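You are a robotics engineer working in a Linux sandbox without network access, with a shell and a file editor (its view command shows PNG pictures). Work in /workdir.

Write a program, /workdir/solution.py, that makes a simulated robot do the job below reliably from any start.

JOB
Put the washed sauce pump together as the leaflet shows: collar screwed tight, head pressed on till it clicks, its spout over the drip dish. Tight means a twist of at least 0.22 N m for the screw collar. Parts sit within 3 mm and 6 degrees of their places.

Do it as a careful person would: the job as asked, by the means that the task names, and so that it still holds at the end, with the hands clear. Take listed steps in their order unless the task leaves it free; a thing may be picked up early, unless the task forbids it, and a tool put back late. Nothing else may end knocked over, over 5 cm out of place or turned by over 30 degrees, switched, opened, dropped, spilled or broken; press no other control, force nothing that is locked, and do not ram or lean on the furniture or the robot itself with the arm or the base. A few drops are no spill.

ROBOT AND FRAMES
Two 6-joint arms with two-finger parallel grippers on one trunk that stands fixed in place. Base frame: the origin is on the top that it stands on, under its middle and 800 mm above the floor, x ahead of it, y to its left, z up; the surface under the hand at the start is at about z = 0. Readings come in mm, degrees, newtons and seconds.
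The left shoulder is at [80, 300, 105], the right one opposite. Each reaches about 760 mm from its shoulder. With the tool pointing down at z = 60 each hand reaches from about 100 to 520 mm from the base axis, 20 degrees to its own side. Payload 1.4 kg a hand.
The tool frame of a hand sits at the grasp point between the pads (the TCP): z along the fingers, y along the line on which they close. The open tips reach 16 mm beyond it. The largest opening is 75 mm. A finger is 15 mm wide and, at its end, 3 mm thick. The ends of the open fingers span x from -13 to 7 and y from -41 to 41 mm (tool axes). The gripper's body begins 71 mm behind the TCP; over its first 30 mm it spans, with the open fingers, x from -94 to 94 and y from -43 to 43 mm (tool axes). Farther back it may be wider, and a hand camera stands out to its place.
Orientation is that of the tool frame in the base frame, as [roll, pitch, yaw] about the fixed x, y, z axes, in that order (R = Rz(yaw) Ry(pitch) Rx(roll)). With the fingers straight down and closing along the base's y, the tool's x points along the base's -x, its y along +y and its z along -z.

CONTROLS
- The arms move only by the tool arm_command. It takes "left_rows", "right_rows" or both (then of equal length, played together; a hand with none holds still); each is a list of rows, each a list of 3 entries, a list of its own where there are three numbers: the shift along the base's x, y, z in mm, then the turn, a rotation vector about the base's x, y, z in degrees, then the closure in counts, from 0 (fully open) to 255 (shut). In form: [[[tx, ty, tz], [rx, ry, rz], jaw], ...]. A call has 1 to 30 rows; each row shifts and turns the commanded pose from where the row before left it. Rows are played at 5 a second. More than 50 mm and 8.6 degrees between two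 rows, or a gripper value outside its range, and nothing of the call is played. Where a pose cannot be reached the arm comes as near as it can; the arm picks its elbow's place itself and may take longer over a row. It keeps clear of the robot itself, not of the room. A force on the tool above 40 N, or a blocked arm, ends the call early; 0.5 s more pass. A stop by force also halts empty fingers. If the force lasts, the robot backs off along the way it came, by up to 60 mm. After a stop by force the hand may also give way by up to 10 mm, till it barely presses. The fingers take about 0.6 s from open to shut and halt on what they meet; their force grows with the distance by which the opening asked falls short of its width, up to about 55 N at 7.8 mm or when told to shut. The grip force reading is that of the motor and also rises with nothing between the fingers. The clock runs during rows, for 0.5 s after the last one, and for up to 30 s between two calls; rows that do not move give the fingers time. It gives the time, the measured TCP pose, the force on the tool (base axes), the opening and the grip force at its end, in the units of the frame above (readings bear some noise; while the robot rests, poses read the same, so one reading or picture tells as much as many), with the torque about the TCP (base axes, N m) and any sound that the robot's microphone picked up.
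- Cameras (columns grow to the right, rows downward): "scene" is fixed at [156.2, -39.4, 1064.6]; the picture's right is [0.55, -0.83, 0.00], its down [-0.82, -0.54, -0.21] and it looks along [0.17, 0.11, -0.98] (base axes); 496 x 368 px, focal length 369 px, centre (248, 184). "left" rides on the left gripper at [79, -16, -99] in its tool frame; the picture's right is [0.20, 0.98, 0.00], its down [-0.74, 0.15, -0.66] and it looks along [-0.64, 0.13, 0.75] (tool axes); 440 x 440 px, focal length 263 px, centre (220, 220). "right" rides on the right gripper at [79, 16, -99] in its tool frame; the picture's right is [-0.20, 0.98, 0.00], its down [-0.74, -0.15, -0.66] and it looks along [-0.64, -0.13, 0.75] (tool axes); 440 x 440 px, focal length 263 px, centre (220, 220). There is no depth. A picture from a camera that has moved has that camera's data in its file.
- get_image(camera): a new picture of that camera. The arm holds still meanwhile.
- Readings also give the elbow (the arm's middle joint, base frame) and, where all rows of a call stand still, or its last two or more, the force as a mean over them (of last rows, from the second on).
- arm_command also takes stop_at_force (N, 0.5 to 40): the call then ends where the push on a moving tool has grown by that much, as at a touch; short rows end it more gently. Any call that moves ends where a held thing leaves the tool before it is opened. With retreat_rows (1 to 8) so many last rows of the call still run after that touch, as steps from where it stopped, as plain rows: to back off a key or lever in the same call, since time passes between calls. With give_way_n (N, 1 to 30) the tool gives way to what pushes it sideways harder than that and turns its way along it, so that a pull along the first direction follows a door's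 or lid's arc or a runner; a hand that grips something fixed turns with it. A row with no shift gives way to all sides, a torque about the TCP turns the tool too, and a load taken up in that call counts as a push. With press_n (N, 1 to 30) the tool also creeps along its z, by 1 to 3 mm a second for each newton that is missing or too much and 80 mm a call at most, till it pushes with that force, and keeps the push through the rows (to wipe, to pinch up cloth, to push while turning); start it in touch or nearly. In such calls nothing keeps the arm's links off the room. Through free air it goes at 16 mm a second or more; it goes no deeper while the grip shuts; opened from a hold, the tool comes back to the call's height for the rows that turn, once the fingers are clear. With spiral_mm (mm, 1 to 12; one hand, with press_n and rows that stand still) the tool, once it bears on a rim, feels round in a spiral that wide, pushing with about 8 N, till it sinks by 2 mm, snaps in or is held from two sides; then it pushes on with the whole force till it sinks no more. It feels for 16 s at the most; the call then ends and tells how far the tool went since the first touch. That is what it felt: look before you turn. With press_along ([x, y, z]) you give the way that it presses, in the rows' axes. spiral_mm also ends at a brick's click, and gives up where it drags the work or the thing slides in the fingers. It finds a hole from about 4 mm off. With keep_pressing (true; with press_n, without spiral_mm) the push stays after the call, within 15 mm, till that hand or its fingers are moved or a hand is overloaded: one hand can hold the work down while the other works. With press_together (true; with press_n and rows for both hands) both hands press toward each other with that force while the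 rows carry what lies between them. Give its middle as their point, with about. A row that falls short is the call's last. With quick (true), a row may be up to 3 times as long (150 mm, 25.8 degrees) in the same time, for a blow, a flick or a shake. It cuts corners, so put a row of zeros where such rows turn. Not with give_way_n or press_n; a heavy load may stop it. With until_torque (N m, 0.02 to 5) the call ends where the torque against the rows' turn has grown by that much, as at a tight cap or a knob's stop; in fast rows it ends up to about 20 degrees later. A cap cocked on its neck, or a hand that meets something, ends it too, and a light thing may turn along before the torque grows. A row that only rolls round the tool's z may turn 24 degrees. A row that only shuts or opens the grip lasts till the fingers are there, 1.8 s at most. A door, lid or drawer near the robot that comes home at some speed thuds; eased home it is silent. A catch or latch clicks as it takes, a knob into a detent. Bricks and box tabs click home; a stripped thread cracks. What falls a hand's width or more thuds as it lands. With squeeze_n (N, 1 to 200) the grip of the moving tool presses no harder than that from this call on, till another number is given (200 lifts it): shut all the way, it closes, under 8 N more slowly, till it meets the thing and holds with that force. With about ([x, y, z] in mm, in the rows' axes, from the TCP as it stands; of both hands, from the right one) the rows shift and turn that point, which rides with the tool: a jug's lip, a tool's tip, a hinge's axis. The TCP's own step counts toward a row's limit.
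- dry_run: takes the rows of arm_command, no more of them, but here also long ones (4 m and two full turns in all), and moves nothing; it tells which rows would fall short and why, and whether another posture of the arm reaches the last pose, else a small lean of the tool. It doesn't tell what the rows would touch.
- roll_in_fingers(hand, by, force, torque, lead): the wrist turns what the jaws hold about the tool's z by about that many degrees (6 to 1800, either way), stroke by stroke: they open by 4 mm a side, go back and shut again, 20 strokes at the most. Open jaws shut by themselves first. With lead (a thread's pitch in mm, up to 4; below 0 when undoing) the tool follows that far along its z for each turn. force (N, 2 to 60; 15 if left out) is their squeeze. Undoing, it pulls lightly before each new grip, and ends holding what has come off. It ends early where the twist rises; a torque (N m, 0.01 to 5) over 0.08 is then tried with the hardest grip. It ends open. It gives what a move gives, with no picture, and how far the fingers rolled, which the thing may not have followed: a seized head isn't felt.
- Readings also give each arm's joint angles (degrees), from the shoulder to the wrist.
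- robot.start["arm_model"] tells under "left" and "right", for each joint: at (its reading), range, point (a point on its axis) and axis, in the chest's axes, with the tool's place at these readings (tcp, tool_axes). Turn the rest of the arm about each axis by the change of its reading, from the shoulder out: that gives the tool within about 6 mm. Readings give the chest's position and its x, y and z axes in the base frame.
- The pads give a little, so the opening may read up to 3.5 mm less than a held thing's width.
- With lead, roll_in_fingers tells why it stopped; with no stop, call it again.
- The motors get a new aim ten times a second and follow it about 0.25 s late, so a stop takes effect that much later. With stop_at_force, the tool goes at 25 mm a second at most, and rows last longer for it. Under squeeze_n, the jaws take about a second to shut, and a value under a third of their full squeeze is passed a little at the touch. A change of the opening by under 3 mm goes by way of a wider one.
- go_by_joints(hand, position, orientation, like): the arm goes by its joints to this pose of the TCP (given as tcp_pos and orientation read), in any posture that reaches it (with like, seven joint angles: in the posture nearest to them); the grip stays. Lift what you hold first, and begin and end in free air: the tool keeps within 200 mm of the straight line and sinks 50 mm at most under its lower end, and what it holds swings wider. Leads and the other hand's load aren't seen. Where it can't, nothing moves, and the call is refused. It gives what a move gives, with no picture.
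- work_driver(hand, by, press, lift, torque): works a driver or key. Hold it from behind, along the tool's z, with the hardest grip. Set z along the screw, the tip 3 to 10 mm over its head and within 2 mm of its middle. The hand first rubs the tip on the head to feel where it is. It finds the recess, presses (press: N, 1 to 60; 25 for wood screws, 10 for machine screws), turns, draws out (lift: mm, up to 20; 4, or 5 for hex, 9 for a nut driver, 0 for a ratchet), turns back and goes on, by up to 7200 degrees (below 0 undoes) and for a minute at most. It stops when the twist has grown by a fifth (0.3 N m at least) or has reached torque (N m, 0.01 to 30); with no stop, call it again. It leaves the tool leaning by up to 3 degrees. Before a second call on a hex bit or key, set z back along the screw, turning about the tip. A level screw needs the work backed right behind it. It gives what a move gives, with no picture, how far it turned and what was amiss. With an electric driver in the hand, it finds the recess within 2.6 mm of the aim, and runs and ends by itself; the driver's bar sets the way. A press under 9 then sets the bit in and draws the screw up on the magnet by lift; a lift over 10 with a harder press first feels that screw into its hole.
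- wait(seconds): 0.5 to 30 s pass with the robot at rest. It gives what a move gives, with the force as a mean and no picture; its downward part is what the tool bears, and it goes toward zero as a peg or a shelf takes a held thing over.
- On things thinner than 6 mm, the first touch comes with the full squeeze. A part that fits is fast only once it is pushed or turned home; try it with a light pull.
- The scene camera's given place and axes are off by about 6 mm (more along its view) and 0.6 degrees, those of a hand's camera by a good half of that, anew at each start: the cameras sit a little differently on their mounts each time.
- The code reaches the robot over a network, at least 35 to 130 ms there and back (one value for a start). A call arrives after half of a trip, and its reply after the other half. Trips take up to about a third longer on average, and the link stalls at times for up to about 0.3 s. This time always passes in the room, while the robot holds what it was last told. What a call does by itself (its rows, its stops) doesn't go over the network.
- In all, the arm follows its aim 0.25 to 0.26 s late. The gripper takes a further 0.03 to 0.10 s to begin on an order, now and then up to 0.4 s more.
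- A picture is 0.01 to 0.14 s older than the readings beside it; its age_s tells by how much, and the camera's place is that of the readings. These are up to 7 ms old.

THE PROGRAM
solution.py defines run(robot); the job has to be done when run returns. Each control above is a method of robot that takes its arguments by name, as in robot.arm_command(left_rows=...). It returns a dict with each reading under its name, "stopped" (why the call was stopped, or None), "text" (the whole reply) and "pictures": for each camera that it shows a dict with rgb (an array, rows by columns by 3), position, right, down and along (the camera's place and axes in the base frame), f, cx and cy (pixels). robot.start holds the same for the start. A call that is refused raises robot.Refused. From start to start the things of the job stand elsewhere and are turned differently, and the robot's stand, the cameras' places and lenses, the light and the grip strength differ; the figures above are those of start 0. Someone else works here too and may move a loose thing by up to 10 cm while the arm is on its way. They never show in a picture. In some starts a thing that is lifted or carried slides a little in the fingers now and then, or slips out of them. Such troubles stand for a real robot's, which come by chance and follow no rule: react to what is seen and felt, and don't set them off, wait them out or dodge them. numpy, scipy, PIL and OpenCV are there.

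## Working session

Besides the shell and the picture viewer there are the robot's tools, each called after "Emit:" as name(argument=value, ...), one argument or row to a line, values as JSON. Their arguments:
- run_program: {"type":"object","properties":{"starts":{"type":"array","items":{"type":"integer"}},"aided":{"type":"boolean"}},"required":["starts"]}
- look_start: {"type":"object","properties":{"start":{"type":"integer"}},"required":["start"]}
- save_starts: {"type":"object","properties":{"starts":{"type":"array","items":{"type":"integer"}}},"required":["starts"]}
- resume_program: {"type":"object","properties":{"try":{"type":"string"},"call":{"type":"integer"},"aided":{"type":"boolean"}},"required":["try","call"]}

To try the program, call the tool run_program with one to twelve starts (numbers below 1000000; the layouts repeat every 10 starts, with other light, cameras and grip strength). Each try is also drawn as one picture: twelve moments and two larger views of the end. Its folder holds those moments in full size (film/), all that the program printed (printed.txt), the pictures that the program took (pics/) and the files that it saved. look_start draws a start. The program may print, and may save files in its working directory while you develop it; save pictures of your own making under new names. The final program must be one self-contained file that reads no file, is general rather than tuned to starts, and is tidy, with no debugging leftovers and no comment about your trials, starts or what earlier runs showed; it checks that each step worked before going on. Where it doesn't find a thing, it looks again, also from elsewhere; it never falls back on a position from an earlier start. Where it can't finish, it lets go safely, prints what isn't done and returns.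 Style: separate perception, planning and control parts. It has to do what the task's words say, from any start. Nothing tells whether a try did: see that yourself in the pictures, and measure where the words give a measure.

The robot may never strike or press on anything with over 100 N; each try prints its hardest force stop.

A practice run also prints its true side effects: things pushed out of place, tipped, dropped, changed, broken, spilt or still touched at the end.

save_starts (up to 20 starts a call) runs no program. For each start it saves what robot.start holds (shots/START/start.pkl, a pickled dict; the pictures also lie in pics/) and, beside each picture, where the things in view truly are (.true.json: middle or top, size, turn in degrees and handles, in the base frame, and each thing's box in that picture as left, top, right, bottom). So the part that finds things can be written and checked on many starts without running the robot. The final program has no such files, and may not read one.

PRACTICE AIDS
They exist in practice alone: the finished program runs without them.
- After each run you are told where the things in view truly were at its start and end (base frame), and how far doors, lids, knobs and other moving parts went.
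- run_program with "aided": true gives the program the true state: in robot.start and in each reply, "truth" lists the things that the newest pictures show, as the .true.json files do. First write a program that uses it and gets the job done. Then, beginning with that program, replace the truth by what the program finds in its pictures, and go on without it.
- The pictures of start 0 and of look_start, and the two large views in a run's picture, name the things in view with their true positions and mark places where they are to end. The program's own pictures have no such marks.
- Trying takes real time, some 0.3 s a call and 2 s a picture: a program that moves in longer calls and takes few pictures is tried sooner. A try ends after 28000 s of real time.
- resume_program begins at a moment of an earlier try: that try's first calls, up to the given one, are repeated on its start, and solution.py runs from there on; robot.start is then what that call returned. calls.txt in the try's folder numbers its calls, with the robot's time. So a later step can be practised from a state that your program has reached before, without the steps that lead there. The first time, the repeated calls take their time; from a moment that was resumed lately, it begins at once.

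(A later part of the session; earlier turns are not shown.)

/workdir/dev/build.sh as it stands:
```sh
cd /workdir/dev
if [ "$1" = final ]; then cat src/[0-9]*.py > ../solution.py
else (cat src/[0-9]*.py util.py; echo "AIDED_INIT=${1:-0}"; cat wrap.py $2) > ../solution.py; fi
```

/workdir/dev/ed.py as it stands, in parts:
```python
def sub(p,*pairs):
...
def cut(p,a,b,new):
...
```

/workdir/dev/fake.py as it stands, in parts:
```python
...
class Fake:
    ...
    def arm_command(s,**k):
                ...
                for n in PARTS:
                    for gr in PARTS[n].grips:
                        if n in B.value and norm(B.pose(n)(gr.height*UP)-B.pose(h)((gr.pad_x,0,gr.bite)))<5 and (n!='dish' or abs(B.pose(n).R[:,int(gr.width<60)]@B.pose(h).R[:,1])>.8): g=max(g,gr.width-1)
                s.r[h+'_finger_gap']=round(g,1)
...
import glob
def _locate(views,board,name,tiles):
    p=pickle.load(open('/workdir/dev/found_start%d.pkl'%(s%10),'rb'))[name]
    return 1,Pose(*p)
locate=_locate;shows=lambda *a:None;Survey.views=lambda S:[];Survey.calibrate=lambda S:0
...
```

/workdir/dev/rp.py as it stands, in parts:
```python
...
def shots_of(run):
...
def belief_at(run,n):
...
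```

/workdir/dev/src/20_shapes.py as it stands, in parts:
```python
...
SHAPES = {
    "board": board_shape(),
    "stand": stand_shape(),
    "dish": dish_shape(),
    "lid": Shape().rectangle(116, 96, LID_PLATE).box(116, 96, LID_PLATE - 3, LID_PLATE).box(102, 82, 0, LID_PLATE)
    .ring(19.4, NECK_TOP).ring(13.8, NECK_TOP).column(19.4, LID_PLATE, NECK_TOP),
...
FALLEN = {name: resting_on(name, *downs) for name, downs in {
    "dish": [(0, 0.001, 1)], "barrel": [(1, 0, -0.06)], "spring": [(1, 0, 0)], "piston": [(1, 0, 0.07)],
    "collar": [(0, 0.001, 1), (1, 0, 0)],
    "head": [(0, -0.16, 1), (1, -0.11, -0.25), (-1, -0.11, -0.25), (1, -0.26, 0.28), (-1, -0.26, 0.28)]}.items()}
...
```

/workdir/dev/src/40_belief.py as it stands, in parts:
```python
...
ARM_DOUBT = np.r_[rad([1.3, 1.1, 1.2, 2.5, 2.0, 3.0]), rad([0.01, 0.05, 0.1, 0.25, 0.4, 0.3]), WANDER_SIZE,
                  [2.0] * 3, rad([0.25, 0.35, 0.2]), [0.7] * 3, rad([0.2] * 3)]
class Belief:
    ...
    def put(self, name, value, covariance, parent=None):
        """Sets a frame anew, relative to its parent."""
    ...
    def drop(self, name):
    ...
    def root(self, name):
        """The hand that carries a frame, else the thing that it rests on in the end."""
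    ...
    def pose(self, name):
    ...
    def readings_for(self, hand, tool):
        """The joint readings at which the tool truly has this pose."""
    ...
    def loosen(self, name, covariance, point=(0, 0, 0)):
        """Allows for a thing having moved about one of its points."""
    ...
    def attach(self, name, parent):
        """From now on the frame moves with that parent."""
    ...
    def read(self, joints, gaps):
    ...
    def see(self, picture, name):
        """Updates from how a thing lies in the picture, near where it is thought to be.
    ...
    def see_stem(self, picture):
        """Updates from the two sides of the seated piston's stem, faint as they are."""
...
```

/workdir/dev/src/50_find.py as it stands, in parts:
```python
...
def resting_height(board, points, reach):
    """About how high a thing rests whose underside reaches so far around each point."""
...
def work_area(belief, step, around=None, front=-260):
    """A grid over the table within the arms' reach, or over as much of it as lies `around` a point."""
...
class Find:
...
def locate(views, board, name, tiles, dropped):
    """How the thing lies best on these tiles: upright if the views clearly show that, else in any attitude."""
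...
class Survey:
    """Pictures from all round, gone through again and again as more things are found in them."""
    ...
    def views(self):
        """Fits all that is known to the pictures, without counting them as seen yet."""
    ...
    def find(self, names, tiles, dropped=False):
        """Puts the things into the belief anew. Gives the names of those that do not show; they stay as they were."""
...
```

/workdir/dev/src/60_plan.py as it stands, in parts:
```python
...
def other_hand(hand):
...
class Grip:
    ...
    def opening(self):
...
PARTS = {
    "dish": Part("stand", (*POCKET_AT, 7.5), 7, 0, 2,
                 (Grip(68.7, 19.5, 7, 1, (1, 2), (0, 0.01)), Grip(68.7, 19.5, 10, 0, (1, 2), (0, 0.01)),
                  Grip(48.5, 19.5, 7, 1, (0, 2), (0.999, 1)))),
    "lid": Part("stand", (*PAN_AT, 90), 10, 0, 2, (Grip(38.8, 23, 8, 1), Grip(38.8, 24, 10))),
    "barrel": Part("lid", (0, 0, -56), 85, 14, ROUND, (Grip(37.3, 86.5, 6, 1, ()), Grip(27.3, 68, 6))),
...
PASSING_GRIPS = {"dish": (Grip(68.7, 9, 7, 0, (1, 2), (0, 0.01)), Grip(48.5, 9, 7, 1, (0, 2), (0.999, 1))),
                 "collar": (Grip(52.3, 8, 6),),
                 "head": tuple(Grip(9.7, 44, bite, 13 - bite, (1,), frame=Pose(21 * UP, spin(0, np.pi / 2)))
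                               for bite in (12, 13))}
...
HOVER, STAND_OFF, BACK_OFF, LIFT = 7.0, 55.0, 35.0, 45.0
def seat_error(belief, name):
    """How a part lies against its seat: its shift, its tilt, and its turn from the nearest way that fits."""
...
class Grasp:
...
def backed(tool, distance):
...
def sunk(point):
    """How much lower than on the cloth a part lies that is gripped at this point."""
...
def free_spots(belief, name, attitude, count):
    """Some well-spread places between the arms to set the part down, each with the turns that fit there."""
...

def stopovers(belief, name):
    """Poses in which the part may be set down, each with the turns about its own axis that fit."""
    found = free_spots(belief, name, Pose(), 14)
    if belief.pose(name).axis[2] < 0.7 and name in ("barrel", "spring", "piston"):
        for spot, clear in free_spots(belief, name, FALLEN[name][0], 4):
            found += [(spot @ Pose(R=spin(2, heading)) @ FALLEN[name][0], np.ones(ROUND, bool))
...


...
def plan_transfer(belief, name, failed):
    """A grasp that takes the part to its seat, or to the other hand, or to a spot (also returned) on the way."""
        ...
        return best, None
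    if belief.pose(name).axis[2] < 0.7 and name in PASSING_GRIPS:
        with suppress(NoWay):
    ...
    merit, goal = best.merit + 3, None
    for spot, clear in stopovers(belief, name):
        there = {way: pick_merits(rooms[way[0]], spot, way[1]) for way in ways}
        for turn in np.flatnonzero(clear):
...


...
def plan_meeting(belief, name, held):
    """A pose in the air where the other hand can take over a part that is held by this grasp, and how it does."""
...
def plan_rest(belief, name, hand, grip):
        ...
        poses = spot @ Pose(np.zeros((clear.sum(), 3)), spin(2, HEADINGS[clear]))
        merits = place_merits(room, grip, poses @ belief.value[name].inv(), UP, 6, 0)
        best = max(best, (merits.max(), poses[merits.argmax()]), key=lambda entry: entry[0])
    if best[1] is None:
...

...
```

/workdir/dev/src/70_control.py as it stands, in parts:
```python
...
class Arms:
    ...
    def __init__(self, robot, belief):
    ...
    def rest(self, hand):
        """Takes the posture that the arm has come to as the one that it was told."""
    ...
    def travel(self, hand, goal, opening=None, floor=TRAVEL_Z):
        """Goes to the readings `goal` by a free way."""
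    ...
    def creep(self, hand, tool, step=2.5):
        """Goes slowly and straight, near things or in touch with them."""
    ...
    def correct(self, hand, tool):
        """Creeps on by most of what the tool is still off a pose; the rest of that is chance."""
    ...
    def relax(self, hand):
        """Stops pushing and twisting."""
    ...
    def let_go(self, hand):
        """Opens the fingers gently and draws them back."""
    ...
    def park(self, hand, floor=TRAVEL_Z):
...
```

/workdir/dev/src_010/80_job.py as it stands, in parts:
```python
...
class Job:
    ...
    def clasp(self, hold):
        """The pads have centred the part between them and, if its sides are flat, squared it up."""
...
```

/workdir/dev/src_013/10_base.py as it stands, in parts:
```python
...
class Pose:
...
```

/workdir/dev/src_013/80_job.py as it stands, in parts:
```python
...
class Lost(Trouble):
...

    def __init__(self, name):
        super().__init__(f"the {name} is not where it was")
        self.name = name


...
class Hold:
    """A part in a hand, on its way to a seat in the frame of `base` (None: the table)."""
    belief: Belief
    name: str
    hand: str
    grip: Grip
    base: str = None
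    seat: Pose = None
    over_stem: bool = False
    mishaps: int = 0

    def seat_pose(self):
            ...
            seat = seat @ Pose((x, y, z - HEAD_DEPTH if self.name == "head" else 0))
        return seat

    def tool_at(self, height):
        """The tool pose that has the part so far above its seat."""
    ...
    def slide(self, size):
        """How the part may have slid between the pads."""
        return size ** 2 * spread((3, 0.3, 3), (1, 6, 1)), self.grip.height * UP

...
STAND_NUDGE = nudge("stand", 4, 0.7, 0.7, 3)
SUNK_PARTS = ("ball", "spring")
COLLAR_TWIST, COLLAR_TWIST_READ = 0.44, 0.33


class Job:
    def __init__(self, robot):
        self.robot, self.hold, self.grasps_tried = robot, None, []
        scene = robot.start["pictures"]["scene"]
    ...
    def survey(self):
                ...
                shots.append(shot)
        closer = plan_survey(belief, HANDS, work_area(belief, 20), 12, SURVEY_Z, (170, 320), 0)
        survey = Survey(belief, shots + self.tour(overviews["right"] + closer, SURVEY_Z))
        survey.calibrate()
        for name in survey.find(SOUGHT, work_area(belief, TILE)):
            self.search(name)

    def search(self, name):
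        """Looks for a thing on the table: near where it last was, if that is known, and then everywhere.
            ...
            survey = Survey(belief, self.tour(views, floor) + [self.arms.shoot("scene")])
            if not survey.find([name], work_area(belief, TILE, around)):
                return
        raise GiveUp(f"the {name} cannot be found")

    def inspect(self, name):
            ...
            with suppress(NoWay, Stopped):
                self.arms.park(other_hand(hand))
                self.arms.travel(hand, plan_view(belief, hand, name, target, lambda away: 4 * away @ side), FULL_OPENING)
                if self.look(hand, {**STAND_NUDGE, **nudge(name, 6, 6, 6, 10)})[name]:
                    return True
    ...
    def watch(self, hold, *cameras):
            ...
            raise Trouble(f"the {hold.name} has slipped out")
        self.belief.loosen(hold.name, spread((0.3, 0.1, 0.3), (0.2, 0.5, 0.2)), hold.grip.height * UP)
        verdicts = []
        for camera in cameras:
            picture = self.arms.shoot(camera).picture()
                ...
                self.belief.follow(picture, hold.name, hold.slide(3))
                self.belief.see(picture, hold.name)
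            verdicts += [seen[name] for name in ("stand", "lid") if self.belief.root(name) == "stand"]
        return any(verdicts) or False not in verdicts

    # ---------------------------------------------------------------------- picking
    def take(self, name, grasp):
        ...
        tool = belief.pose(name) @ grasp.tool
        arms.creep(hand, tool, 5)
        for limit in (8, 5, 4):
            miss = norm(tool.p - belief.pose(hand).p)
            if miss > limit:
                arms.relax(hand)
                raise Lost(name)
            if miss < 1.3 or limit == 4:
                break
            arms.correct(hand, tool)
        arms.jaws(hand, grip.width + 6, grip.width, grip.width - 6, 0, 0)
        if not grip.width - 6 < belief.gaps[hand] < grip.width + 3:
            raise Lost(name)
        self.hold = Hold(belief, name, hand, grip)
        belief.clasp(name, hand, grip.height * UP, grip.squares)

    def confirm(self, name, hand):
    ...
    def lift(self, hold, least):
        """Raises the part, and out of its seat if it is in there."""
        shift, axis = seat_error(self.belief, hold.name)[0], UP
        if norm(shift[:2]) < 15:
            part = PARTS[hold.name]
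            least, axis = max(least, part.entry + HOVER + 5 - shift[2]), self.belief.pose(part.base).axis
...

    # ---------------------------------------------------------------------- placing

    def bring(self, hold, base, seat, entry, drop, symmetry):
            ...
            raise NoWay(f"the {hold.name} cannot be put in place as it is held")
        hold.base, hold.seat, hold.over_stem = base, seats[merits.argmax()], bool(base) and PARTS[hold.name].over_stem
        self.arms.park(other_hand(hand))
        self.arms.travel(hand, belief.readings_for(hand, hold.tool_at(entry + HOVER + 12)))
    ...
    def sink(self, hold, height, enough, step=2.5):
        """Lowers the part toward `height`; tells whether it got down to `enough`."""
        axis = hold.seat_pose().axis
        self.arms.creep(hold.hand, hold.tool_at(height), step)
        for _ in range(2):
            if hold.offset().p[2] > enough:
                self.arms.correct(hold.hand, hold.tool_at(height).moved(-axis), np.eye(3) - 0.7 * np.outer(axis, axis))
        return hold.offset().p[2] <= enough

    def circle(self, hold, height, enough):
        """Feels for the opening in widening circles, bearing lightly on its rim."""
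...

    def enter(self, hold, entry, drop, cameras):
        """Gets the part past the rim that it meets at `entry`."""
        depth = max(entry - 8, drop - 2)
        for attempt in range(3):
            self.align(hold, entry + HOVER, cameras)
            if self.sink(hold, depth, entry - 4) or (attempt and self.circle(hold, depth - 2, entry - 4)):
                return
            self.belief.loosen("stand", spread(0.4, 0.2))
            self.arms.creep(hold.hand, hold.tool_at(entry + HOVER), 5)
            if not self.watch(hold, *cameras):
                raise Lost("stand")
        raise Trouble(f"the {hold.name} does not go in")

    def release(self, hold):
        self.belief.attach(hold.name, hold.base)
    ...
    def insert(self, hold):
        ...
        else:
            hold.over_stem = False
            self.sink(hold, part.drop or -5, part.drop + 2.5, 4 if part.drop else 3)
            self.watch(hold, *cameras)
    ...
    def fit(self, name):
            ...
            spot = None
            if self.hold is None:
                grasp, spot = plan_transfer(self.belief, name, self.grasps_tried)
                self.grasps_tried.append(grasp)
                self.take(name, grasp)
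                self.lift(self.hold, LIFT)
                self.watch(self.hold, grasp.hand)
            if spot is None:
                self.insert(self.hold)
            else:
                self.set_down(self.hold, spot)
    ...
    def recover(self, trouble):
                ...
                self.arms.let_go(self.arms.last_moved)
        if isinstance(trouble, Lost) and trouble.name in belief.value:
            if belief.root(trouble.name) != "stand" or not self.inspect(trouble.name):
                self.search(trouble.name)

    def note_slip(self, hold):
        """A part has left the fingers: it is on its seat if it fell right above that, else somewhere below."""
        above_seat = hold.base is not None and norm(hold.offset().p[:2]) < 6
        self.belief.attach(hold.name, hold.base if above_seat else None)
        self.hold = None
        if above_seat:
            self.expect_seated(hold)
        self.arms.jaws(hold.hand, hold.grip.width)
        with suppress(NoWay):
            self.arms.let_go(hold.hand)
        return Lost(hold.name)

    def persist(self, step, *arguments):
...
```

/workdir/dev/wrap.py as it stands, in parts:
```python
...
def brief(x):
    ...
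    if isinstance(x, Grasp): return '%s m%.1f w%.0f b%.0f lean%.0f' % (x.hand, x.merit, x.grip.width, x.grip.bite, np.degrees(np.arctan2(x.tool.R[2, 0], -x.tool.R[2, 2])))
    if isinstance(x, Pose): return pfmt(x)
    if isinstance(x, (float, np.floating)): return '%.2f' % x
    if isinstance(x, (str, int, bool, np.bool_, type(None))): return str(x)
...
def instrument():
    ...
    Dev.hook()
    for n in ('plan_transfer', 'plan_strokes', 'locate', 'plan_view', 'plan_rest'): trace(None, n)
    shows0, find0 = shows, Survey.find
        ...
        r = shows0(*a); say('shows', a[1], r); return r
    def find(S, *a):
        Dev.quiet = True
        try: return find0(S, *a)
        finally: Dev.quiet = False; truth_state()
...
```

```bash
cd /workdir/dev; cat ed.py; cat > e5.py <<'EOF'
from ed import *
J='src/80_job.py'
sub(J,'''    def __init__(self, name):
        super().__init__(f"the {name} is not where it was")
        self.name = name
''','''    def __init__(self, name, dropped=False):
        super().__init__(f"the {name} is not where it was")
        self.name, self.dropped = name, dropped
''',
'''    """A part in a hand, on its way to a seat in the frame of `base` (None: the table)."""
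    belief: Belief
    name: str
    hand: str
    grip: Grip
    base: str = None
    seat: Pose = None
    over_stem: bool = False
''','''    """A part in a hand, on its way to a seat in the frame of `base` (None: the table), or a little `aside` of that."""
    belief: Belief
    name: str
    hand: str
    grip: Grip
    last_seen: np.ndarray
    base: str = None
    seat: Pose = None
    aside: tuple = (0, 0, 0)
    over_stem: bool = False
''',
'''        return seat

    def tool_at''','''        return seat @ Pose(self.aside)

    def tool_at''',
'''(1, 6, 1)), self.grip.height * UP''','''(1, 6, 1)), self.grip.point''',
'''SUNK_PARTS = ("ball", "spring")
''','''SUNK_PARTS = ("ball", "spring")
PECKS = np.vstack([np.zeros((3, 3)), 2.2 * spin(2, rad([0, 180, 90, 270]))[:, :, 0],
                   3.6 * spin(2, rad([45, 225, 135, 315]))[:, :, 0]])
''',
'''self.robot, self.hold, self.grasps_tried = robot, None, []''','''self.robot, self.hold, self.grasps_tried, self.found_unmoved = robot, None, [], None''',
'''HANDS, work_area(belief, 20), 12,''','''HANDS, work_area(belief, 20, front=-140), 12,''',
'''survey.find(SOUGHT, work_area(belief, TILE)):''','''survey.find(SOUGHT, work_area(belief, TILE, front=-140)):''',
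'''    def search(self, name):''','''    def search(self, name, dropped=False):''',
'''            if not survey.find([name], work_area(belief, TILE, around)):
                return
''','''            if not survey.find([name], work_area(belief, TILE, around), dropped):
                self.found_unmoved = name if last is not None and norm(belief.pose(name).p - last) < 8 else None
                return
''',
'''(0.2, 0.5, 0.2)), hold.grip.height * UP)
        verdicts = []
''','''(0.2, 0.5, 0.2)), hold.grip.point)
        if hold.over_stem:
            self.belief.loosen("piston", spread((0.3, 0.3, 0.1), (1.2, 1.2, 0)), 20 * UP)
        hold.last_seen, verdicts = self.belief.pose(hold.name).p, []
''',
'''                self.belief.see(picture, hold.name)
''','''                self.belief.see(picture, hold.name)
            if hold.over_stem and not seen["piston"]:
                self.belief.see_stem(picture)
''',
'''        arms.park(other_hand(hand))
        arms.travel(hand, belief.readings_for(hand, backed(belief.pose(name) @ grasp.tool, STAND_OFF)), grip.opening)
''','''        if self.hold is None:
            arms.park(other_hand(hand))
        stand_off = STAND_OFF + sunk(belief.pose(name)(grip.point))
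        arms.travel(hand, belief.readings_for(hand, backed(belief.pose(name) @ grasp.tool, stand_off)), grip.opening)
''',
'''        arms.creep(hand, tool, 5)
        for limit in (8, 5, 4):
            miss = norm(tool.p - belief.pose(hand).p)
            if miss > limit:
                arms.relax(hand)
                raise Lost(name)
            if miss < 1.3 or limit == 4:
                break
            arms.correct(hand, tool)
''','''        arms.creep(hand, tool.moved(-UP), 5)
        for limit in (9, 7, 6):
            miss = tool.p - belief.pose(hand).p
            if miss @ tool.axis > limit:
                arms.relax(hand)
                raise Lost(name)
            if norm(miss) < 1.6 or limit == 6:
                break
            arms.correct(hand, tool)
''',
'''        self.hold = Hold(belief, name, hand, grip)
        belief.clasp(name, hand, grip.height * UP, grip.squares)
''','''        self.hold = Hold(belief, name, hand, grip, belief.pose(name).p)
        belief.clasp(name, hand, grip.point, grip.squares)
''',
'''        if not self.belief.look(picture, nudge(name, 4, 0.5, 0.5, 4))[name] and \\
''','''        if not self.belief.look(picture, nudge(name, 4, 0.5, 0.5, 4))[name] and name != self.found_unmoved and \\
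''',
'''        shift, axis = seat_error(self.belief, hold.name)[0], UP
''','''        shift, axis = seat_error(self.belief, hold.name)[0], UP
        least += sunk(self.belief.pose(hold.name)(hold.grip.point))
''',
'''    # ---------------------------------------------------------------------- placing
''','''    def pass_over(self, hold):
        """Gives an overturned part to the other hand, which takes it the right way up."""
        belief, arms = self.belief, self.arms
        held = Grasp(hand=hold.hand, grip=hold.grip, tool=belief.value[hold.name].inv())
        place, grasp = plan_meeting(belief, hold.name, held)
        arms.park(grasp.hand)
        arms.travel(hold.hand, belief.readings_for(hold.hand, place @ held.tool))
        self.watch(hold, hold.hand)
        try:
            self.take(hold.name, grasp)
        finally:
            arms.let_go(other_hand(self.hold.hand))
            arms.park(other_hand(self.hold.hand))
        self.watch(self.hold, grasp.hand)

    # ---------------------------------------------------------------------- placing
''',
'''hold.tool_at(height).moved(-axis), np.eye(3) - 0.7 * np.outer(axis, axis))''','''hold.tool_at(max(height, hold.offset().p[2] - 2.5)))''',
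'''        axis = hold.seat_pose().axis
        self.arms.creep(hold.hand, hold.tool_at(height), step)''','''        self.arms.creep(hold.hand, hold.tool_at(height), step)''',
'''                self.watch(self.hold, grasp.hand)
            if spot is None:''','''                self.watch(self.hold, grasp.hand)
            if self.hold.grip not in PARTS[name].grips:
                self.pass_over(self.hold)
            if spot is None:''',
'''        if isinstance(trouble, Lost) and trouble.name in belief.value:
            if belief.root(trouble.name) != "stand" or not self.inspect(trouble.name):
                self.search(trouble.name)
''','''        if isinstance(trouble, Lost) and trouble.name in belief.value and belief.root(trouble.name) not in HANDS:
            if belief.root(trouble.name) != "stand" or not self.inspect(trouble.name):
                self.search(trouble.name, trouble.dropped)
''',
'''        above_seat = hold.base is not None and norm(hold.offset().p[:2]) < 6
        self.belief.attach(hold.name, hold.base if above_seat else None)
        self.hold = None
        if above_seat:
            self.expect_seated(hold)
''','''        belief, self.hold = self.belief, None
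        if hold.base is not None and norm(hold.offset().p[:2]) < 6:
            belief.attach(hold.name, hold.base)
            self.expect_seated(hold)
        else:
            x, y, _ = below = (hold.last_seen + belief.pose(hold.name).p) / 2
            belief.put(hold.name, standing(x, y, resting_height(belief.pose("board"), below, 1)), spread(1, 1))
''',
'''        return Lost(hold.name)
''','''        return Lost(hold.name, dropped=True)
''')
cut(J,'    def circle(self','    def release(self','''    def enter(self, hold, entry, drop, cameras):
        """Gets the part past the rim that it meets at `entry`: where the pictures put the opening, else beside that."""
        for hold.aside in PECKS:
            self.align(hold, entry + HOVER, cameras)
            if self.sink(hold, max(entry - 8, drop - 2), entry - 4):
                return
            self.belief.loosen("stand", spread(0.4, 0.2))
            self.arms.creep(hold.hand, hold.tool_at(entry + HOVER), 5)
            if not self.watch(hold, *cameras):
                raise Lost("stand")
        raise Trouble(f"the {hold.name} does not go in")

''')
sub(J,'''            hold.over_stem = False
''','''            hold.over_stem, hold.aside = False, (0, 0, 0)
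''',
'''        hold.base, hold.seat, hold.over_stem = base, seats[merits.argmax()], bool(base) and PARTS[hold.name].over_stem
''','''        hold.base, hold.seat, hold.aside = base, seats[merits.argmax()], (0, 0, 0)
        hold.over_stem = bool(base) and PARTS[hold.name].over_stem
''')
EOF
grep -n "def correct" -A4 src_013/70_control.py; python3 e5.py
```

```text
def sub(p,*pairs):
    p='/workdir/dev/src/'+p if '/' not in p and p[0].isdigit() else p
    s=open(p).read()
    for a,b in zip(pairs[::2],pairs[1::2]):
        assert a in s,(p,a)
        s=s.replace(a,b)
    open(p,'w').write(s)
def cut(p,a,b,new):
    p='/workdir/dev/src/'+p if '/' not in p and p[0].isdigit() else p
    s=open(p).read();i=s.index(a);j=s.index(b,i) if b else len(s)
    open(p,'w').write(s[:i]+new+s[j:])
113:    def correct(self, hand, tool, axes=np.eye(3)):
114-        """Creeps on by what the tool is still off a pose, along the given axes only."""
115-        error = tool.p - self.belief.pose(hand).p
116-        self.creep(hand, self.told(hand).moved(axes @ error))
117-
```

```bash
cd /workdir/dev; cat > e6.py <<'EOF'
from ed import *
P='src/60_plan.py'
sub(P,'''def stopovers(belief, name):
    """Poses in which the part may be set down, each with the turns about its own axis that fit."""
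    found = free_spots(belief, name, Pose(), 14)
    if belief.pose(name).axis[2] < 0.7 and name in ("barrel", "spring", "piston"):
''','''def stopovers(belief, name, overturned):
    """Poses in which the part may be set down, each with the turns about its own axis that fit."""
    found = free_spots(belief, name, Pose(), 14)
    if overturned and name in FALLEN:
''',
'''    if belief.pose(name).axis[2] < 0.7 and name in PASSING_GRIPS:''','''    overturned = belief.pose(name).axis[2] < 0.7
    if overturned and name in PASSING_GRIPS:''',
'''    for spot, clear in stopovers(belief, name):
        there''','''    for spot, clear in stopovers(belief, name, overturned):
        there''',
'''    for spot, clear in stopovers(belief, name):
        poses''','''    for spot, clear in stopovers(belief, name, True):
        poses''',
'''belief.value[name].inv(), UP, 6, 0)
''','''belief.value[name].inv(), UP, 6, 0) + 6 * spot.axis[2]
''')
sub('wrap.py',"for n in ('plan_transfer', 'plan_strokes', 'locate', 'plan_view', 'plan_rest')","for n in ('plan_transfer', 'plan_strokes', 'locate', 'plan_view', 'plan_rest', 'plan_meeting')",
"    if isinstance(x, Pose): return pfmt(x)","    if isinstance(x, Pose): return pfmt(x)\n    if isinstance(x, Find): return '%.2f %s %s' % (x.rating, x.pose and pfmt(x.pose), 'leaning' * x.leaning)",
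"def find(S, *a):","def find(S, *a, **k):","return find0(S, *a)","return find0(S, *a, **k)")
sub('fake.py',"def _locate(views,board,name,tiles):","def _locate(views,board,name,tiles,dropped):","    return 1,Pose(*p)","    return Find(1,Pose(*p))",
"for gr in PARTS[n].grips:","for gr in PARTS[n].grips+PASSING_GRIPS.get(n,()):","B.pose(n)(gr.height*UP)","B.pose(n)(gr.point)")
EOF
python3 e6.py; sh fakeall.sh
```

```text
0 t 510 pics 107 calls 269 cpu 27|2 t 543 pics 112 calls 286 cpu 33|4 t 497 pics 107 calls 269 cpu 25|6 t 535 pics 112 calls 286 cpu 36|8 t 490 pics 107 calls 266 cpu 34|1 t 531 pics 112 calls 284 cpu 38|3 t 530 pics 112 calls 285 cpu 33|5 t 545 pics 112 calls 287 cpu 35|7 t 531 pics 112 calls 286 cpu 33|9 t 535 pics 112 calls 286 cpu 42|
0 dish [L m13.8 -30] !! NoWay the R camera has no view of that NOOBS lid [L m11.0 -43] barrel [R m11.3 -70] ball [R m13.7 -24] spring [L m14.3 -43] piston [R m14.9 -30] collar [R m13.7 -24] head [L m14.0 -50]
1 dish [L m13.9 -10 SPOT] [R m14.1 -30] lid [L m14.5 -30] barrel [R m14.8 -36] ball [R m13.7 -24] spring [L m15.4 -30] piston [R m15.5 -30] collar [L m14.4 -30] !! NoWay the R camera has no view of that NOOBS head [R m11.6 -50]
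2 dish [L m14.4 -10 SPOT] [R m14.4 -30] lid [L m13.5 -43] barrel [R m13.2 -50] ball [R m13.8 -24] spring [R m15.8 -24] piston [R m14.9 -36] collar [R m14.1 -30] head [R m9.0 -50]
3 dish [L m16.0 -10 SPOT] [R m14.4 -30] lid [L m14.3 -30] barrel [R m14.3 -43] ball [R m14.2 -24] spring [R m15.4 -30] piston [L m14.7 -43] collar [R m14.3 -30] head [R m14.0 -50]
4 dish [L m13.6 -24] lid [L m14.2 -36] barrel [R m14.3 -43] ball [L m10.4 -36] spring [R m15.6 -24] piston [L m14.7 -43] collar [R m14.1 -30] head [L m12.1 -43]
5 dish [L m14.6 -10 SPOT] [R m14.4 -30] lid [R m12.5 -36] barrel [R m14.8 -36] ball [R m13.3 -30] spring [L m12.7 -50] piston [R m15.5 -30] collar [R m14.0 -30] head [R m13.7 -36]
6 dish [L m13.1 -10 SPOT] [R m14.4 -30] lid [R m14.5 -30] barrel [R m14.8 -36] ball [L m8.8 -43] spring [R m15.6 -24] piston [R m15.2 -36] collar [R m14.0 -30] head [R m14.6 -43]
7 dish [L m15.3 -10 SPOT] [L m14.4 -30] lid [R m14.2 -36] barrel [R m14.8 -36] ball [R m13.9 -24] spring [R m15.8 -24] piston [L m13.0 -60] collar [R m14.5 -30] head [R m12.8 -50]
8 dish [L m9.5 -24] !! NoWay the R camera has no view of that NOOBS lid [L m14.5 -30] barrel [R m14.8 -36] ball [L m12.6 -36] spring [R m13.0 -50] piston [R m15.3 -30] collar [R m12.2 -36] head [R m14.7 -43]
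9 dish [R m12.5 -30 SPOT] [R m14.4 -30] lid [L m14.5 -30] barrel [R m14.8 -36] ball [L m11.5 -30] spring [R m15.4 -30] piston [R m15.2 -36] collar [L m13.8 -36] !! NoWay the R camera has no view of that NOOBS head [R m14.7 -43]
```

```bash
cd /workdir/dev; cat rp.py; grep -n "search\|locate\|!!" ../runs/013_start40/trace.txt | cut -c1-170 | head -30;  grep -n "search\|locate\|!!" ../runs/013_start46/trace.txt | cut -c1-170| tail -20
```

```text
"""Loads the shots of a full run from its tape."""
from tp import *
import glob
def shots_of(run):
    T=tape(run);o=[];last=T[0][2];truth={}
    def pic(n,c,r): return dict(r['pictures'][c],rgb=np.ascontiguousarray(cv2.imread(f'/workdir/runs/{run}/raw/{n:03d}_{c}.png')[...,::-1]))
    for n,(name,k,r) in enumerate(T):
        if 'left_tcp_pos' in r: last=r
        for x in r.get('truth',[]):
            if x['name'] in TN: truth[TN[x['name']]]=x
        if name in('get_image','start'):
            for c in r['pictures']:
                s=Shot(c,pic(n,c,r),{h:read_joints(last,h) for h in HANDS},{h:last[h+'_finger_gap'] for h in HANDS});s.n=n;s.truth=dict(truth);o.append(s)
    return o
def fresh(shots):
    sc=[s for s in shots if s.camera=='scene'][0];B=Belief(sc.joints,given_camera(sc.data))
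    for s in shots[:3]:
        if s.camera in HANDS: B.see_fingers(s.picture())
    return B
def belief_at(run,n):
    d=pickle.load(open(glob.glob(f'/workdir/runs/{run}/ov/{n:03d}_*.pkl')[0],'rb'));B=Belief(d['joints'],Pose())
    for k in ('joints','gaps','slot','parent'): setattr(B,k,d[k])
    B.value={k:Pose(*v) if isinstance(v,tuple) else v for k,v in d['value'].items()};m=max(s.stop for s in B.slot.values());B.P=np.zeros((m,m));B.seen=d['seen'];return B
def errs(B):
    for h in HANDS:
        e=B.value[h];c=B.value[h+' camera'].twist_from(MOUNT[h])
        print('  ',h[0],'off',fmt(np.degrees(e[OFFSET])),'sag',fmt(np.degrees(e[SAG]),2),'base',fmt(e[BASE][:3]),fmt(np.degrees(e[BASE][3:])),'tip',fmt(e[TIP][:3]),'cam',fmt(c[:3]),fmt(np.degrees(c[3:])))
28: 40   80  locate (384.1 142.9 48.0)(-0.0 -0.0)-90 stand .
29: 40   80  -> locate [1.06,(307.2 -140.4 48.1)(2.3 0.3)-96] 30.7s
30: 40   80  locate (384.0 143.5 48.0)(-0.0 -0.0)-89 lid .
31: 40   80  -> locate [1.06,(499.6 230.9 54.6)(-1.5 3.9)60] 11.6s
32: 40   80  locate (384.5 143.5 48.1)(-0.0 -0.0)-90 head .
33: 40   80  -> locate [1.04,(362.3 241.0 64.6)(0.8 -1.1)0] 24.7s
34: 40   80  locate (384.4 143.5 48.2)(0.0 -0.0)-90 dish .
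35: 40   80  -> locate [1.22,(276.0 199.2 55.0)(-0.4 1.7)84] 16.5s
36: 40   80  locate (384.2 143.3 48.2)(0.0 -0.0)-89 collar .
37: 40   80  -> locate [1.02,(277.1 23.8 54.6)(10.5 -4.0)-0] 1.8s
38: 40   80  locate (384.2 143.3 48.2)(0.0 -0.0)-89 barrel .
39: 40   80  -> locate [0.90,(513.7 -11.7 61.2)(86.2 9.5)-72] 21.6s
40: 40   80  locate (384.2 143.3 48.2)(0.0 -0.0)-89 spring .
41: 40   80  -> locate [0.80,(389.1 305.1 48.4)(0.1 -0.1)-0] 1.6s
42: 40   80  locate (384.4 143.3 48.3)(0.0 0.0)-90 piston .
43: 40   80  -> locate [0.84,(463.8 -81.3 49.0)(0.3 0.1)0] 1.9s
44: 40   80  locate (384.4 143.4 48.2)(0.0 0.0)-90 ball .
45: 40   80  -> locate [0.96,(296.8 118.7 54.7)(0.0 -0.0)-0] 1.8s
75: 51  141    !! Stopped stopped in row 9 (left hand): the held thing left the tool; the commanded pose is now the measured one
76: 51  141   !! Stopped stopped in row 9 (left hand): the held thing left the tool; the commanded pose is now the measured one
77: 51  141  !! Stopped stopped in row 9 (left hand): the held thing left the tool; the commanded pose is now the measured one
84: 54  148  search dish
93: 69  177   locate (384.4 143.4 48.0)(0.1 0.1)-90 dish .
94: 69  177   -> locate [0.61,(284.1 -39.8 45.6)(0.1 -1.2)3] 3.0s
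113: 72  189   !! Lost the dish is not where it was
114: 72  189  !! Lost the dish is not where it was
118: 74  195  search dish
127: 89  226   locate (384.4 143.3 48.0)(0.1 0.1)-89 dish .
128: 89  226   -> locate [0.68,(422.2 -96.5 47.4)(-0.6 -0.4)9] 2.5s
141: 89  226   !! Trouble neither hand can take the dish to its place
44: 41   85  locate (292.9 87.8 47.3)(-0.1 0.0)-90 ball .
45: 41   85  -> locate [0.82,(317.2 -49.0 48.0)(0.0 0.0)0] 2.0s
613:332  716   !! Stopped stopped in row 11 (right hand): the held thing left the tool; the commanded pose is now the measured one
614:332  716  !! Stopped stopped in row 11 (right hand): the held thing left the tool; the commanded pose is now the measured one
621:335  722  search head
631:350  756   locate (293.0 87.9 47.5)(-0.0 -0.0)-90 head .
632:350  756   -> locate [0.80,(203.3 180.5 53.3)(-1.1 6.6)14] 6.3s
651:353  772   !! Lost the head is not where it was
652:353  772  !! Lost the head is not where it was
656:355  776  !! Stopped row 5 (row 5: joint 4 at its end (1 is at the shoulder); short by 3.0 mm and 0.0 degrees)
667:359  788   !! Lost the head is not where it was
668:359  788  !! Lost the head is not where it was
672:361  794  search head
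682:376  825   locate (292.9 87.9 47.5)(-0.0 -0.0)-90 head .
683:376  825   -> locate [0.82,(205.3 177.6 51.2)(-2.7 1.8)20] 5.0s
702:379  840   !! Lost the head is not where it was
703:379  840  !! Lost the head is not where it was
707:381  844  !! Stopped row 5 (row 5: joint 4 at its end (1 is at the shoulder); short by 6.0 mm and 0.0 degrees)
718:386  857   !! Lost the head is not where it was
719:386  857  !! Lost the head is not where it was
```

```bash
cd /workdir/dev; ls ../runs/013_start40/ov | head -30 | tr '\n' ' '; cat > t_drop.py <<'EOF'
import sys,time
from rp import *
run,name,nb,a,b=sys.argv[1],sys.argv[2],*map(int,sys.argv[3:6])
S=[s for s in shots_of(run) if a<=s.n<=b];B=belief_at(run,nb)
B.parent[name]=None;B.drop(name)
for h in HANDS: B.P[B.slot[h],B.slot[h]]=np.diag((0.15*ARM_DOUBT)**2)
B.read(S[-1].joints,S[-1].gaps)
tr=S[-1].truth.get(name);print(len(S),'shots; truth',tr and (tr['centre'],tr['yaw'],tr['tilt']))
t=time.time();sv=Survey(B,S);v=sv.views()
f=locate(v,B.pose('board'),name,work_area(B,TILE,np.array(tr['centre'])+(40,30,0)),True)
print(f.rating,f.leaning,fmt(f.pose(SHAPES[name].middle)),'tilt',np.degrees(np.arccos(f.pose.axis[2])),time.time()-t)
B.put(name,f.pose,spread(1,1));t=time.time()
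try:
    g,spot=plan_transfer(B,name,[]);print(g.merit,g.hand,g.grip.width,g.grip.bite,spot and spot.p,time.time()-t)
    if g.grip not in PARTS[name].grips:
        p,g2=plan_meeting(B,name,g);print('meet',fmt(p.p),fmt(p.axis,2),g2.merit,g2.hand,g2.grip.width,time.time()-t)
except Trouble as e: print(e)
EOF
ls ../runs/013_start46/ov | sed -n '/^3[2-5]/p' | tr '\n' ' '
```

```text
043_left.jpg 043_left.pkl 045_left.jpg 045_left.pkl 050_left.jpg 050_left.pkl 072_left.jpg 072_left.pkl 325_right.jpg 325_right.pkl 327_right.jpg 327_right.pkl 353_left.jpg 353_left.pkl 359_right.jpg 359_right.pkl 
```

```bash
cd /workdir/dev; python3 t_drop.py 013_start40 dish 50 55 69 & python3 t_drop.py 013_start46 head 327 336 350; wait
```

```text
7 shots; truth ([200.0, 94.0, 10.0], 81.0, 0)
1.144938339595509 False (192.8 96.2 11.5) tilt 2.298446921777353 16.675804138183594
13.14278599838715 left 68.7 7 None 0.5197360515594482
7 shots; truth ([218.0, 150.0, 66.0], -163.0, 169)
1.1223407264797418 False (218.6 148.6 66.2) tilt 170.5285050747462 55.02002263069153
5.078683329801782 left 9.7 12 None 1.5354537963867188
meet (395.1 129.1 215.2) (0.44 -0.90 -0.04) 9.99534324272972 right 39 2.59382700920105
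```

```bash
cd /workdir/dev; sed -n 612,622p ../runs/013_start46/trace.txt | cut -c1-200; sed -n 333,338p ../runs/013_start46/calls.txt | cut -c1-150; cat > x_res.py <<'EOF'

def _run(job):
    load_state(job, '/workdir/runs/013_start46/state_head.pkl'); B, A = job.belief, job.arms
    B.read({h: read_joints(job.robot.start, h) for h in HANDS}, {h: job.robot.start[h + '_finger_gap'] for h in HANDS})
    for h in HANDS: A.rest(h); A.opening[h] = B.gaps[h]
    B.put('head', standing(230, 150, 54), spread(1, 1))
    try:
        job.search('head', True); job.persist(job.fit, 'head'); job.persist(job.aim_spout)
    except Trouble as t: print('Stopped', t)
    job.finish()
Job.run = _run
EOF
sh build.sh 0 x_res.py
```

```text
332  716   . r 11 at (273.7 181.5 138.7) lag (-1.8 -0.4 2.2) (0.3 -0.0 0.2) F (-0.4 -0.1 -0.3) T (-0.01 0.01 -0.07) gap 0.1 41.0  stopped in row 11 (right hand): the held thing left the tool; the comm
332  716   !! Stopped stopped in row 11 (right hand): the held thing left the tool; the commanded pose is now the measured one
332  716  !! Stopped stopped in row 11 (right hand): the held thing left the tool; the commanded pose is now the measured one
332  716 recover .
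332  716  note_slip head
333  717   . r 1 at (273.8 181.4 140.9) lag (0.2 -0.2 2.2) (0.1 -0.0 -0.1) F (-0.3 -1.2 -0.6) T (0.02 0.02 -0.01) gap 38.8 0.2   
334  719   . r 6 at (273.9 182.1 139.5) lag (0.2 0.6 0.8) (0.2 -0.0 -0.1) F (1.0 1.2 0.2) T (0.00 0.00 0.00) gap 62.9 0.0   
335  722   . r 14 at (279.6 162.1 167.6) lag (-0.5 0.3 0.4) (-0.1 0.1 0.0) F (-0.2 -1.3 -0.2) T (-0.01 0.02 0.00) gap 62.9 0.2   
335  722  -> note_slip . head 
335  722  search head
335  722   tour . 150.00
333 717.2 s arm_command
334 719.0 s arm_command
335 722.4 s arm_command
336 728.7 s arm_command
337 732.9 s arm_command
338 733.0 s get_image
```

Emit:
resume_program(
  try="013_start46",
  call=335,
  aided=true,
)

```text
start 46: the program crashed; ended at 722 s after 0 calls; force stops 0; side effects: none; picture: runs/014_start46/film.png
truly, at the start (base frame, mm): sauce pump stand middle [252.0, -130.0, 98.0], turned -90.0 degrees; pump lid middle [360.0, 145.0, 69.0], turned -90.0 degrees; pump barrel middle [437.0, -91.0, 92.0], turned 108.0 degrees; return spring middle [184.0, 97.0, 74.0], turned -106.0 degrees; piston middle [475.0, 17.0, 86.0], turned 68.0 degrees; drip dish middle [199.0, 231.0, 62.0], turned -12.0 degrees; screw collar middle [204.0, 15.0, 64.0], turned -90.0 degrees; pump head middle [270.0, 155.0, 80.0], turned 0.0 degrees; tongs middle [457.0, 339.0, 63.0], turned -2.0 degrees; bun bottom middle [321.0, -367.0, 28.0]; dial middle [240.0, 350.0, 96.0], turned to 0.0 degrees (shut 0.0, open 355.0); bun bottom middle [218.0, -368.0, 28.0]; tomato slice middle [345.0, -480.0, 22.0]; part-fried beef patty middle [597.0, -378.0, 68.0]; pump drying board middle [292.0, 90.0, 66.0], turned -90.0 degrees; bamboo board middle [276.0, -530.0, 10.0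], turned -85.0 degrees
truly, at the end (base frame, mm): sauce pump stand middle [251.0, -130.0, 98.0], turned -90.0 degrees; pump lid middle [283.0, -130.0, 154.0], turned -91.0 degrees; piston middle [284.0, -130.0, 181.0], turned 55.0 degrees; drip dish middle [201.0, -131.0, 66.0], turned 91.0 degrees; screw collar middle [283.0, -130.0, 166.0], turned -114.0 degrees; pump head middle [218.0, 150.0, 66.0], turned -163.0 degrees; pump drying board middle [292.0, 90.0, 66.0], turned -90.0 degrees; dial middle [240.0, 350.0, 96.0], turned to 0.0 degrees (shut 0.0, open 355.0); kitchen timer middle [240.0, 350.0, 65.0], turned -65.0 degrees; tongs middle [457.0, 339.0, 63.0], turned -2.0 degrees; sauce pump leaflet middle [610.0, 35.0, 181.0], turned -90.0 degrees
truly, parts that move: dial turns from 0 (shut) to 355 (open) degrees: 0 at the start, 0 to 0 on the way, 0 at the end; drip tray slides from 0 (shut) to 85 (open) mm: 0 at the start, 0 to 0 on the way, 0 at the end
^^^
  File "solution.py", line 2587, in init
    def init(job, r): Dev.job = job; init0(job, r)
                                     ~~~~~^^^^^^^^
  File "solution.py", line 1993, in __init__
    scene = robot.start["pictures"]["scene"]
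            ~~~~~~~~~~~~~~~~~~~~~~~^^^^^^^^^
KeyError: 'scene'

Traceback (most recent call last):
  File "solution.py", line 2594, in dev_run
    truth_state(); say('END cpu', time.process_time(), 'MB', __import__('resource').getrusage(0).ru_maxrss // 1024)
    ~~~~~~~~~~~^^
  File "solution.py", line 2571, in truth_state
    B = Dev.job.belief
        ^^^^^^^^^^^^^^
AttributeError: 'Job' object has no attribute 'belief'
```

```bash
cd /workdir/dev; cat >> x_res.py <<'EOF'
_init = Job.__init__
def _i(job, r):
    r.start['pictures'].setdefault('scene', dict(right=(1, 0, 0), down=(0, 1, 0), along=(0, 0, 1), position=(0, 0, 0))); _init(job, r)
Job.__init__ = _i
EOF
sh build.sh 0 x_res.py
```

```text
(no output)
```

Emit:
resume_program(
  try="013_start46",
  call=335,
  aided=true,
)

```text
start 46: the program ran to its end; ended at 907 s after 71 calls; force stops 0; side effects: none; picture: runs/015_start46/film.png
truly, at the start (base frame, mm): sauce pump stand middle [252.0, -130.0, 98.0], turned -90.0 degrees; pump lid middle [360.0, 145.0, 69.0], turned -90.0 degrees; pump barrel middle [437.0, -91.0, 92.0], turned 108.0 degrees; return spring middle [184.0, 97.0, 74.0], turned -106.0 degrees; piston middle [475.0, 17.0, 86.0], turned 68.0 degrees; drip dish middle [199.0, 231.0, 62.0], turned -12.0 degrees; screw collar middle [204.0, 15.0, 64.0], turned -90.0 degrees; pump head middle [270.0, 155.0, 80.0], turned 0.0 degrees; tongs middle [457.0, 339.0, 63.0], turned -2.0 degrees; bun bottom middle [321.0, -367.0, 28.0]; dial middle [240.0, 350.0, 96.0], turned to 0.0 degrees (shut 0.0, open 355.0); bun bottom middle [218.0, -368.0, 28.0]; tomato slice middle [345.0, -480.0, 22.0]; part-fried beef patty middle [597.0, -378.0, 68.0]; pump drying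 board middle [292.0, 90.0, 66.0], turned -90.0 degrees; bamboo board middle [276.0, -530.0, 10.0], turned -85.0 degrees
truly, at the end (base frame, mm): sauce pump stand middle [251.0, -130.0, 98.0], turned -90.0 degrees; pump lid middle [283.0, -130.0, 154.0], turned -91.0 degrees; piston middle [283.0, -130.0, 180.0], turned 56.0 degrees; drip dish middle [201.0, -131.0, 66.0], turned 91.0 degrees; screw collar middle [283.0, -130.0, 166.0], turned -114.0 degrees; pump head middle [250.0, -129.0, 219.0], turned -92.0 degrees; bun bottom middle [218.0, -368.0, 28.0]; bun bottom middle [321.0, -367.0, 28.0]; tomato slice middle [210.0, -494.0, 22.0]; tomato slice middle [345.0, -480.0, 22.0]; dial middle [240.0, 350.0, 96.0], turned to 0.0 degrees (shut 0.0, open 355.0); bamboo board middle [276.0, -530.0, 10.0], turned -85.0 degrees; kitchen timer middle [240.0, 350.0, 65.0], turned -65.0 degrees; lettuce leaf middle [237.0, -596.0, 21.0], its own corners [[212.0, -545.0, 19.0], [186.0, -629.0, 21.0], [277.0, -624.0, 27.0], [276.0, -549.0, 23.0]], 100% lying open; lettuce leaf middle [238.0, -601.0, 25.0], its own corners [[197.0, -565.0, 23.0], [189.0, -618.0, 23.0], [272.0, -649.0, 38.0], [271.0, -563.0, 26.0]], 100% lying open; tongs middle [457.0, 339.0, 63.0], turned -2.0 degrees
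truly, parts that move: dial turns from 0 (shut) to 355 (open) degrees: 0 at the start, 0 to 0 on the way, 0 at the end
```

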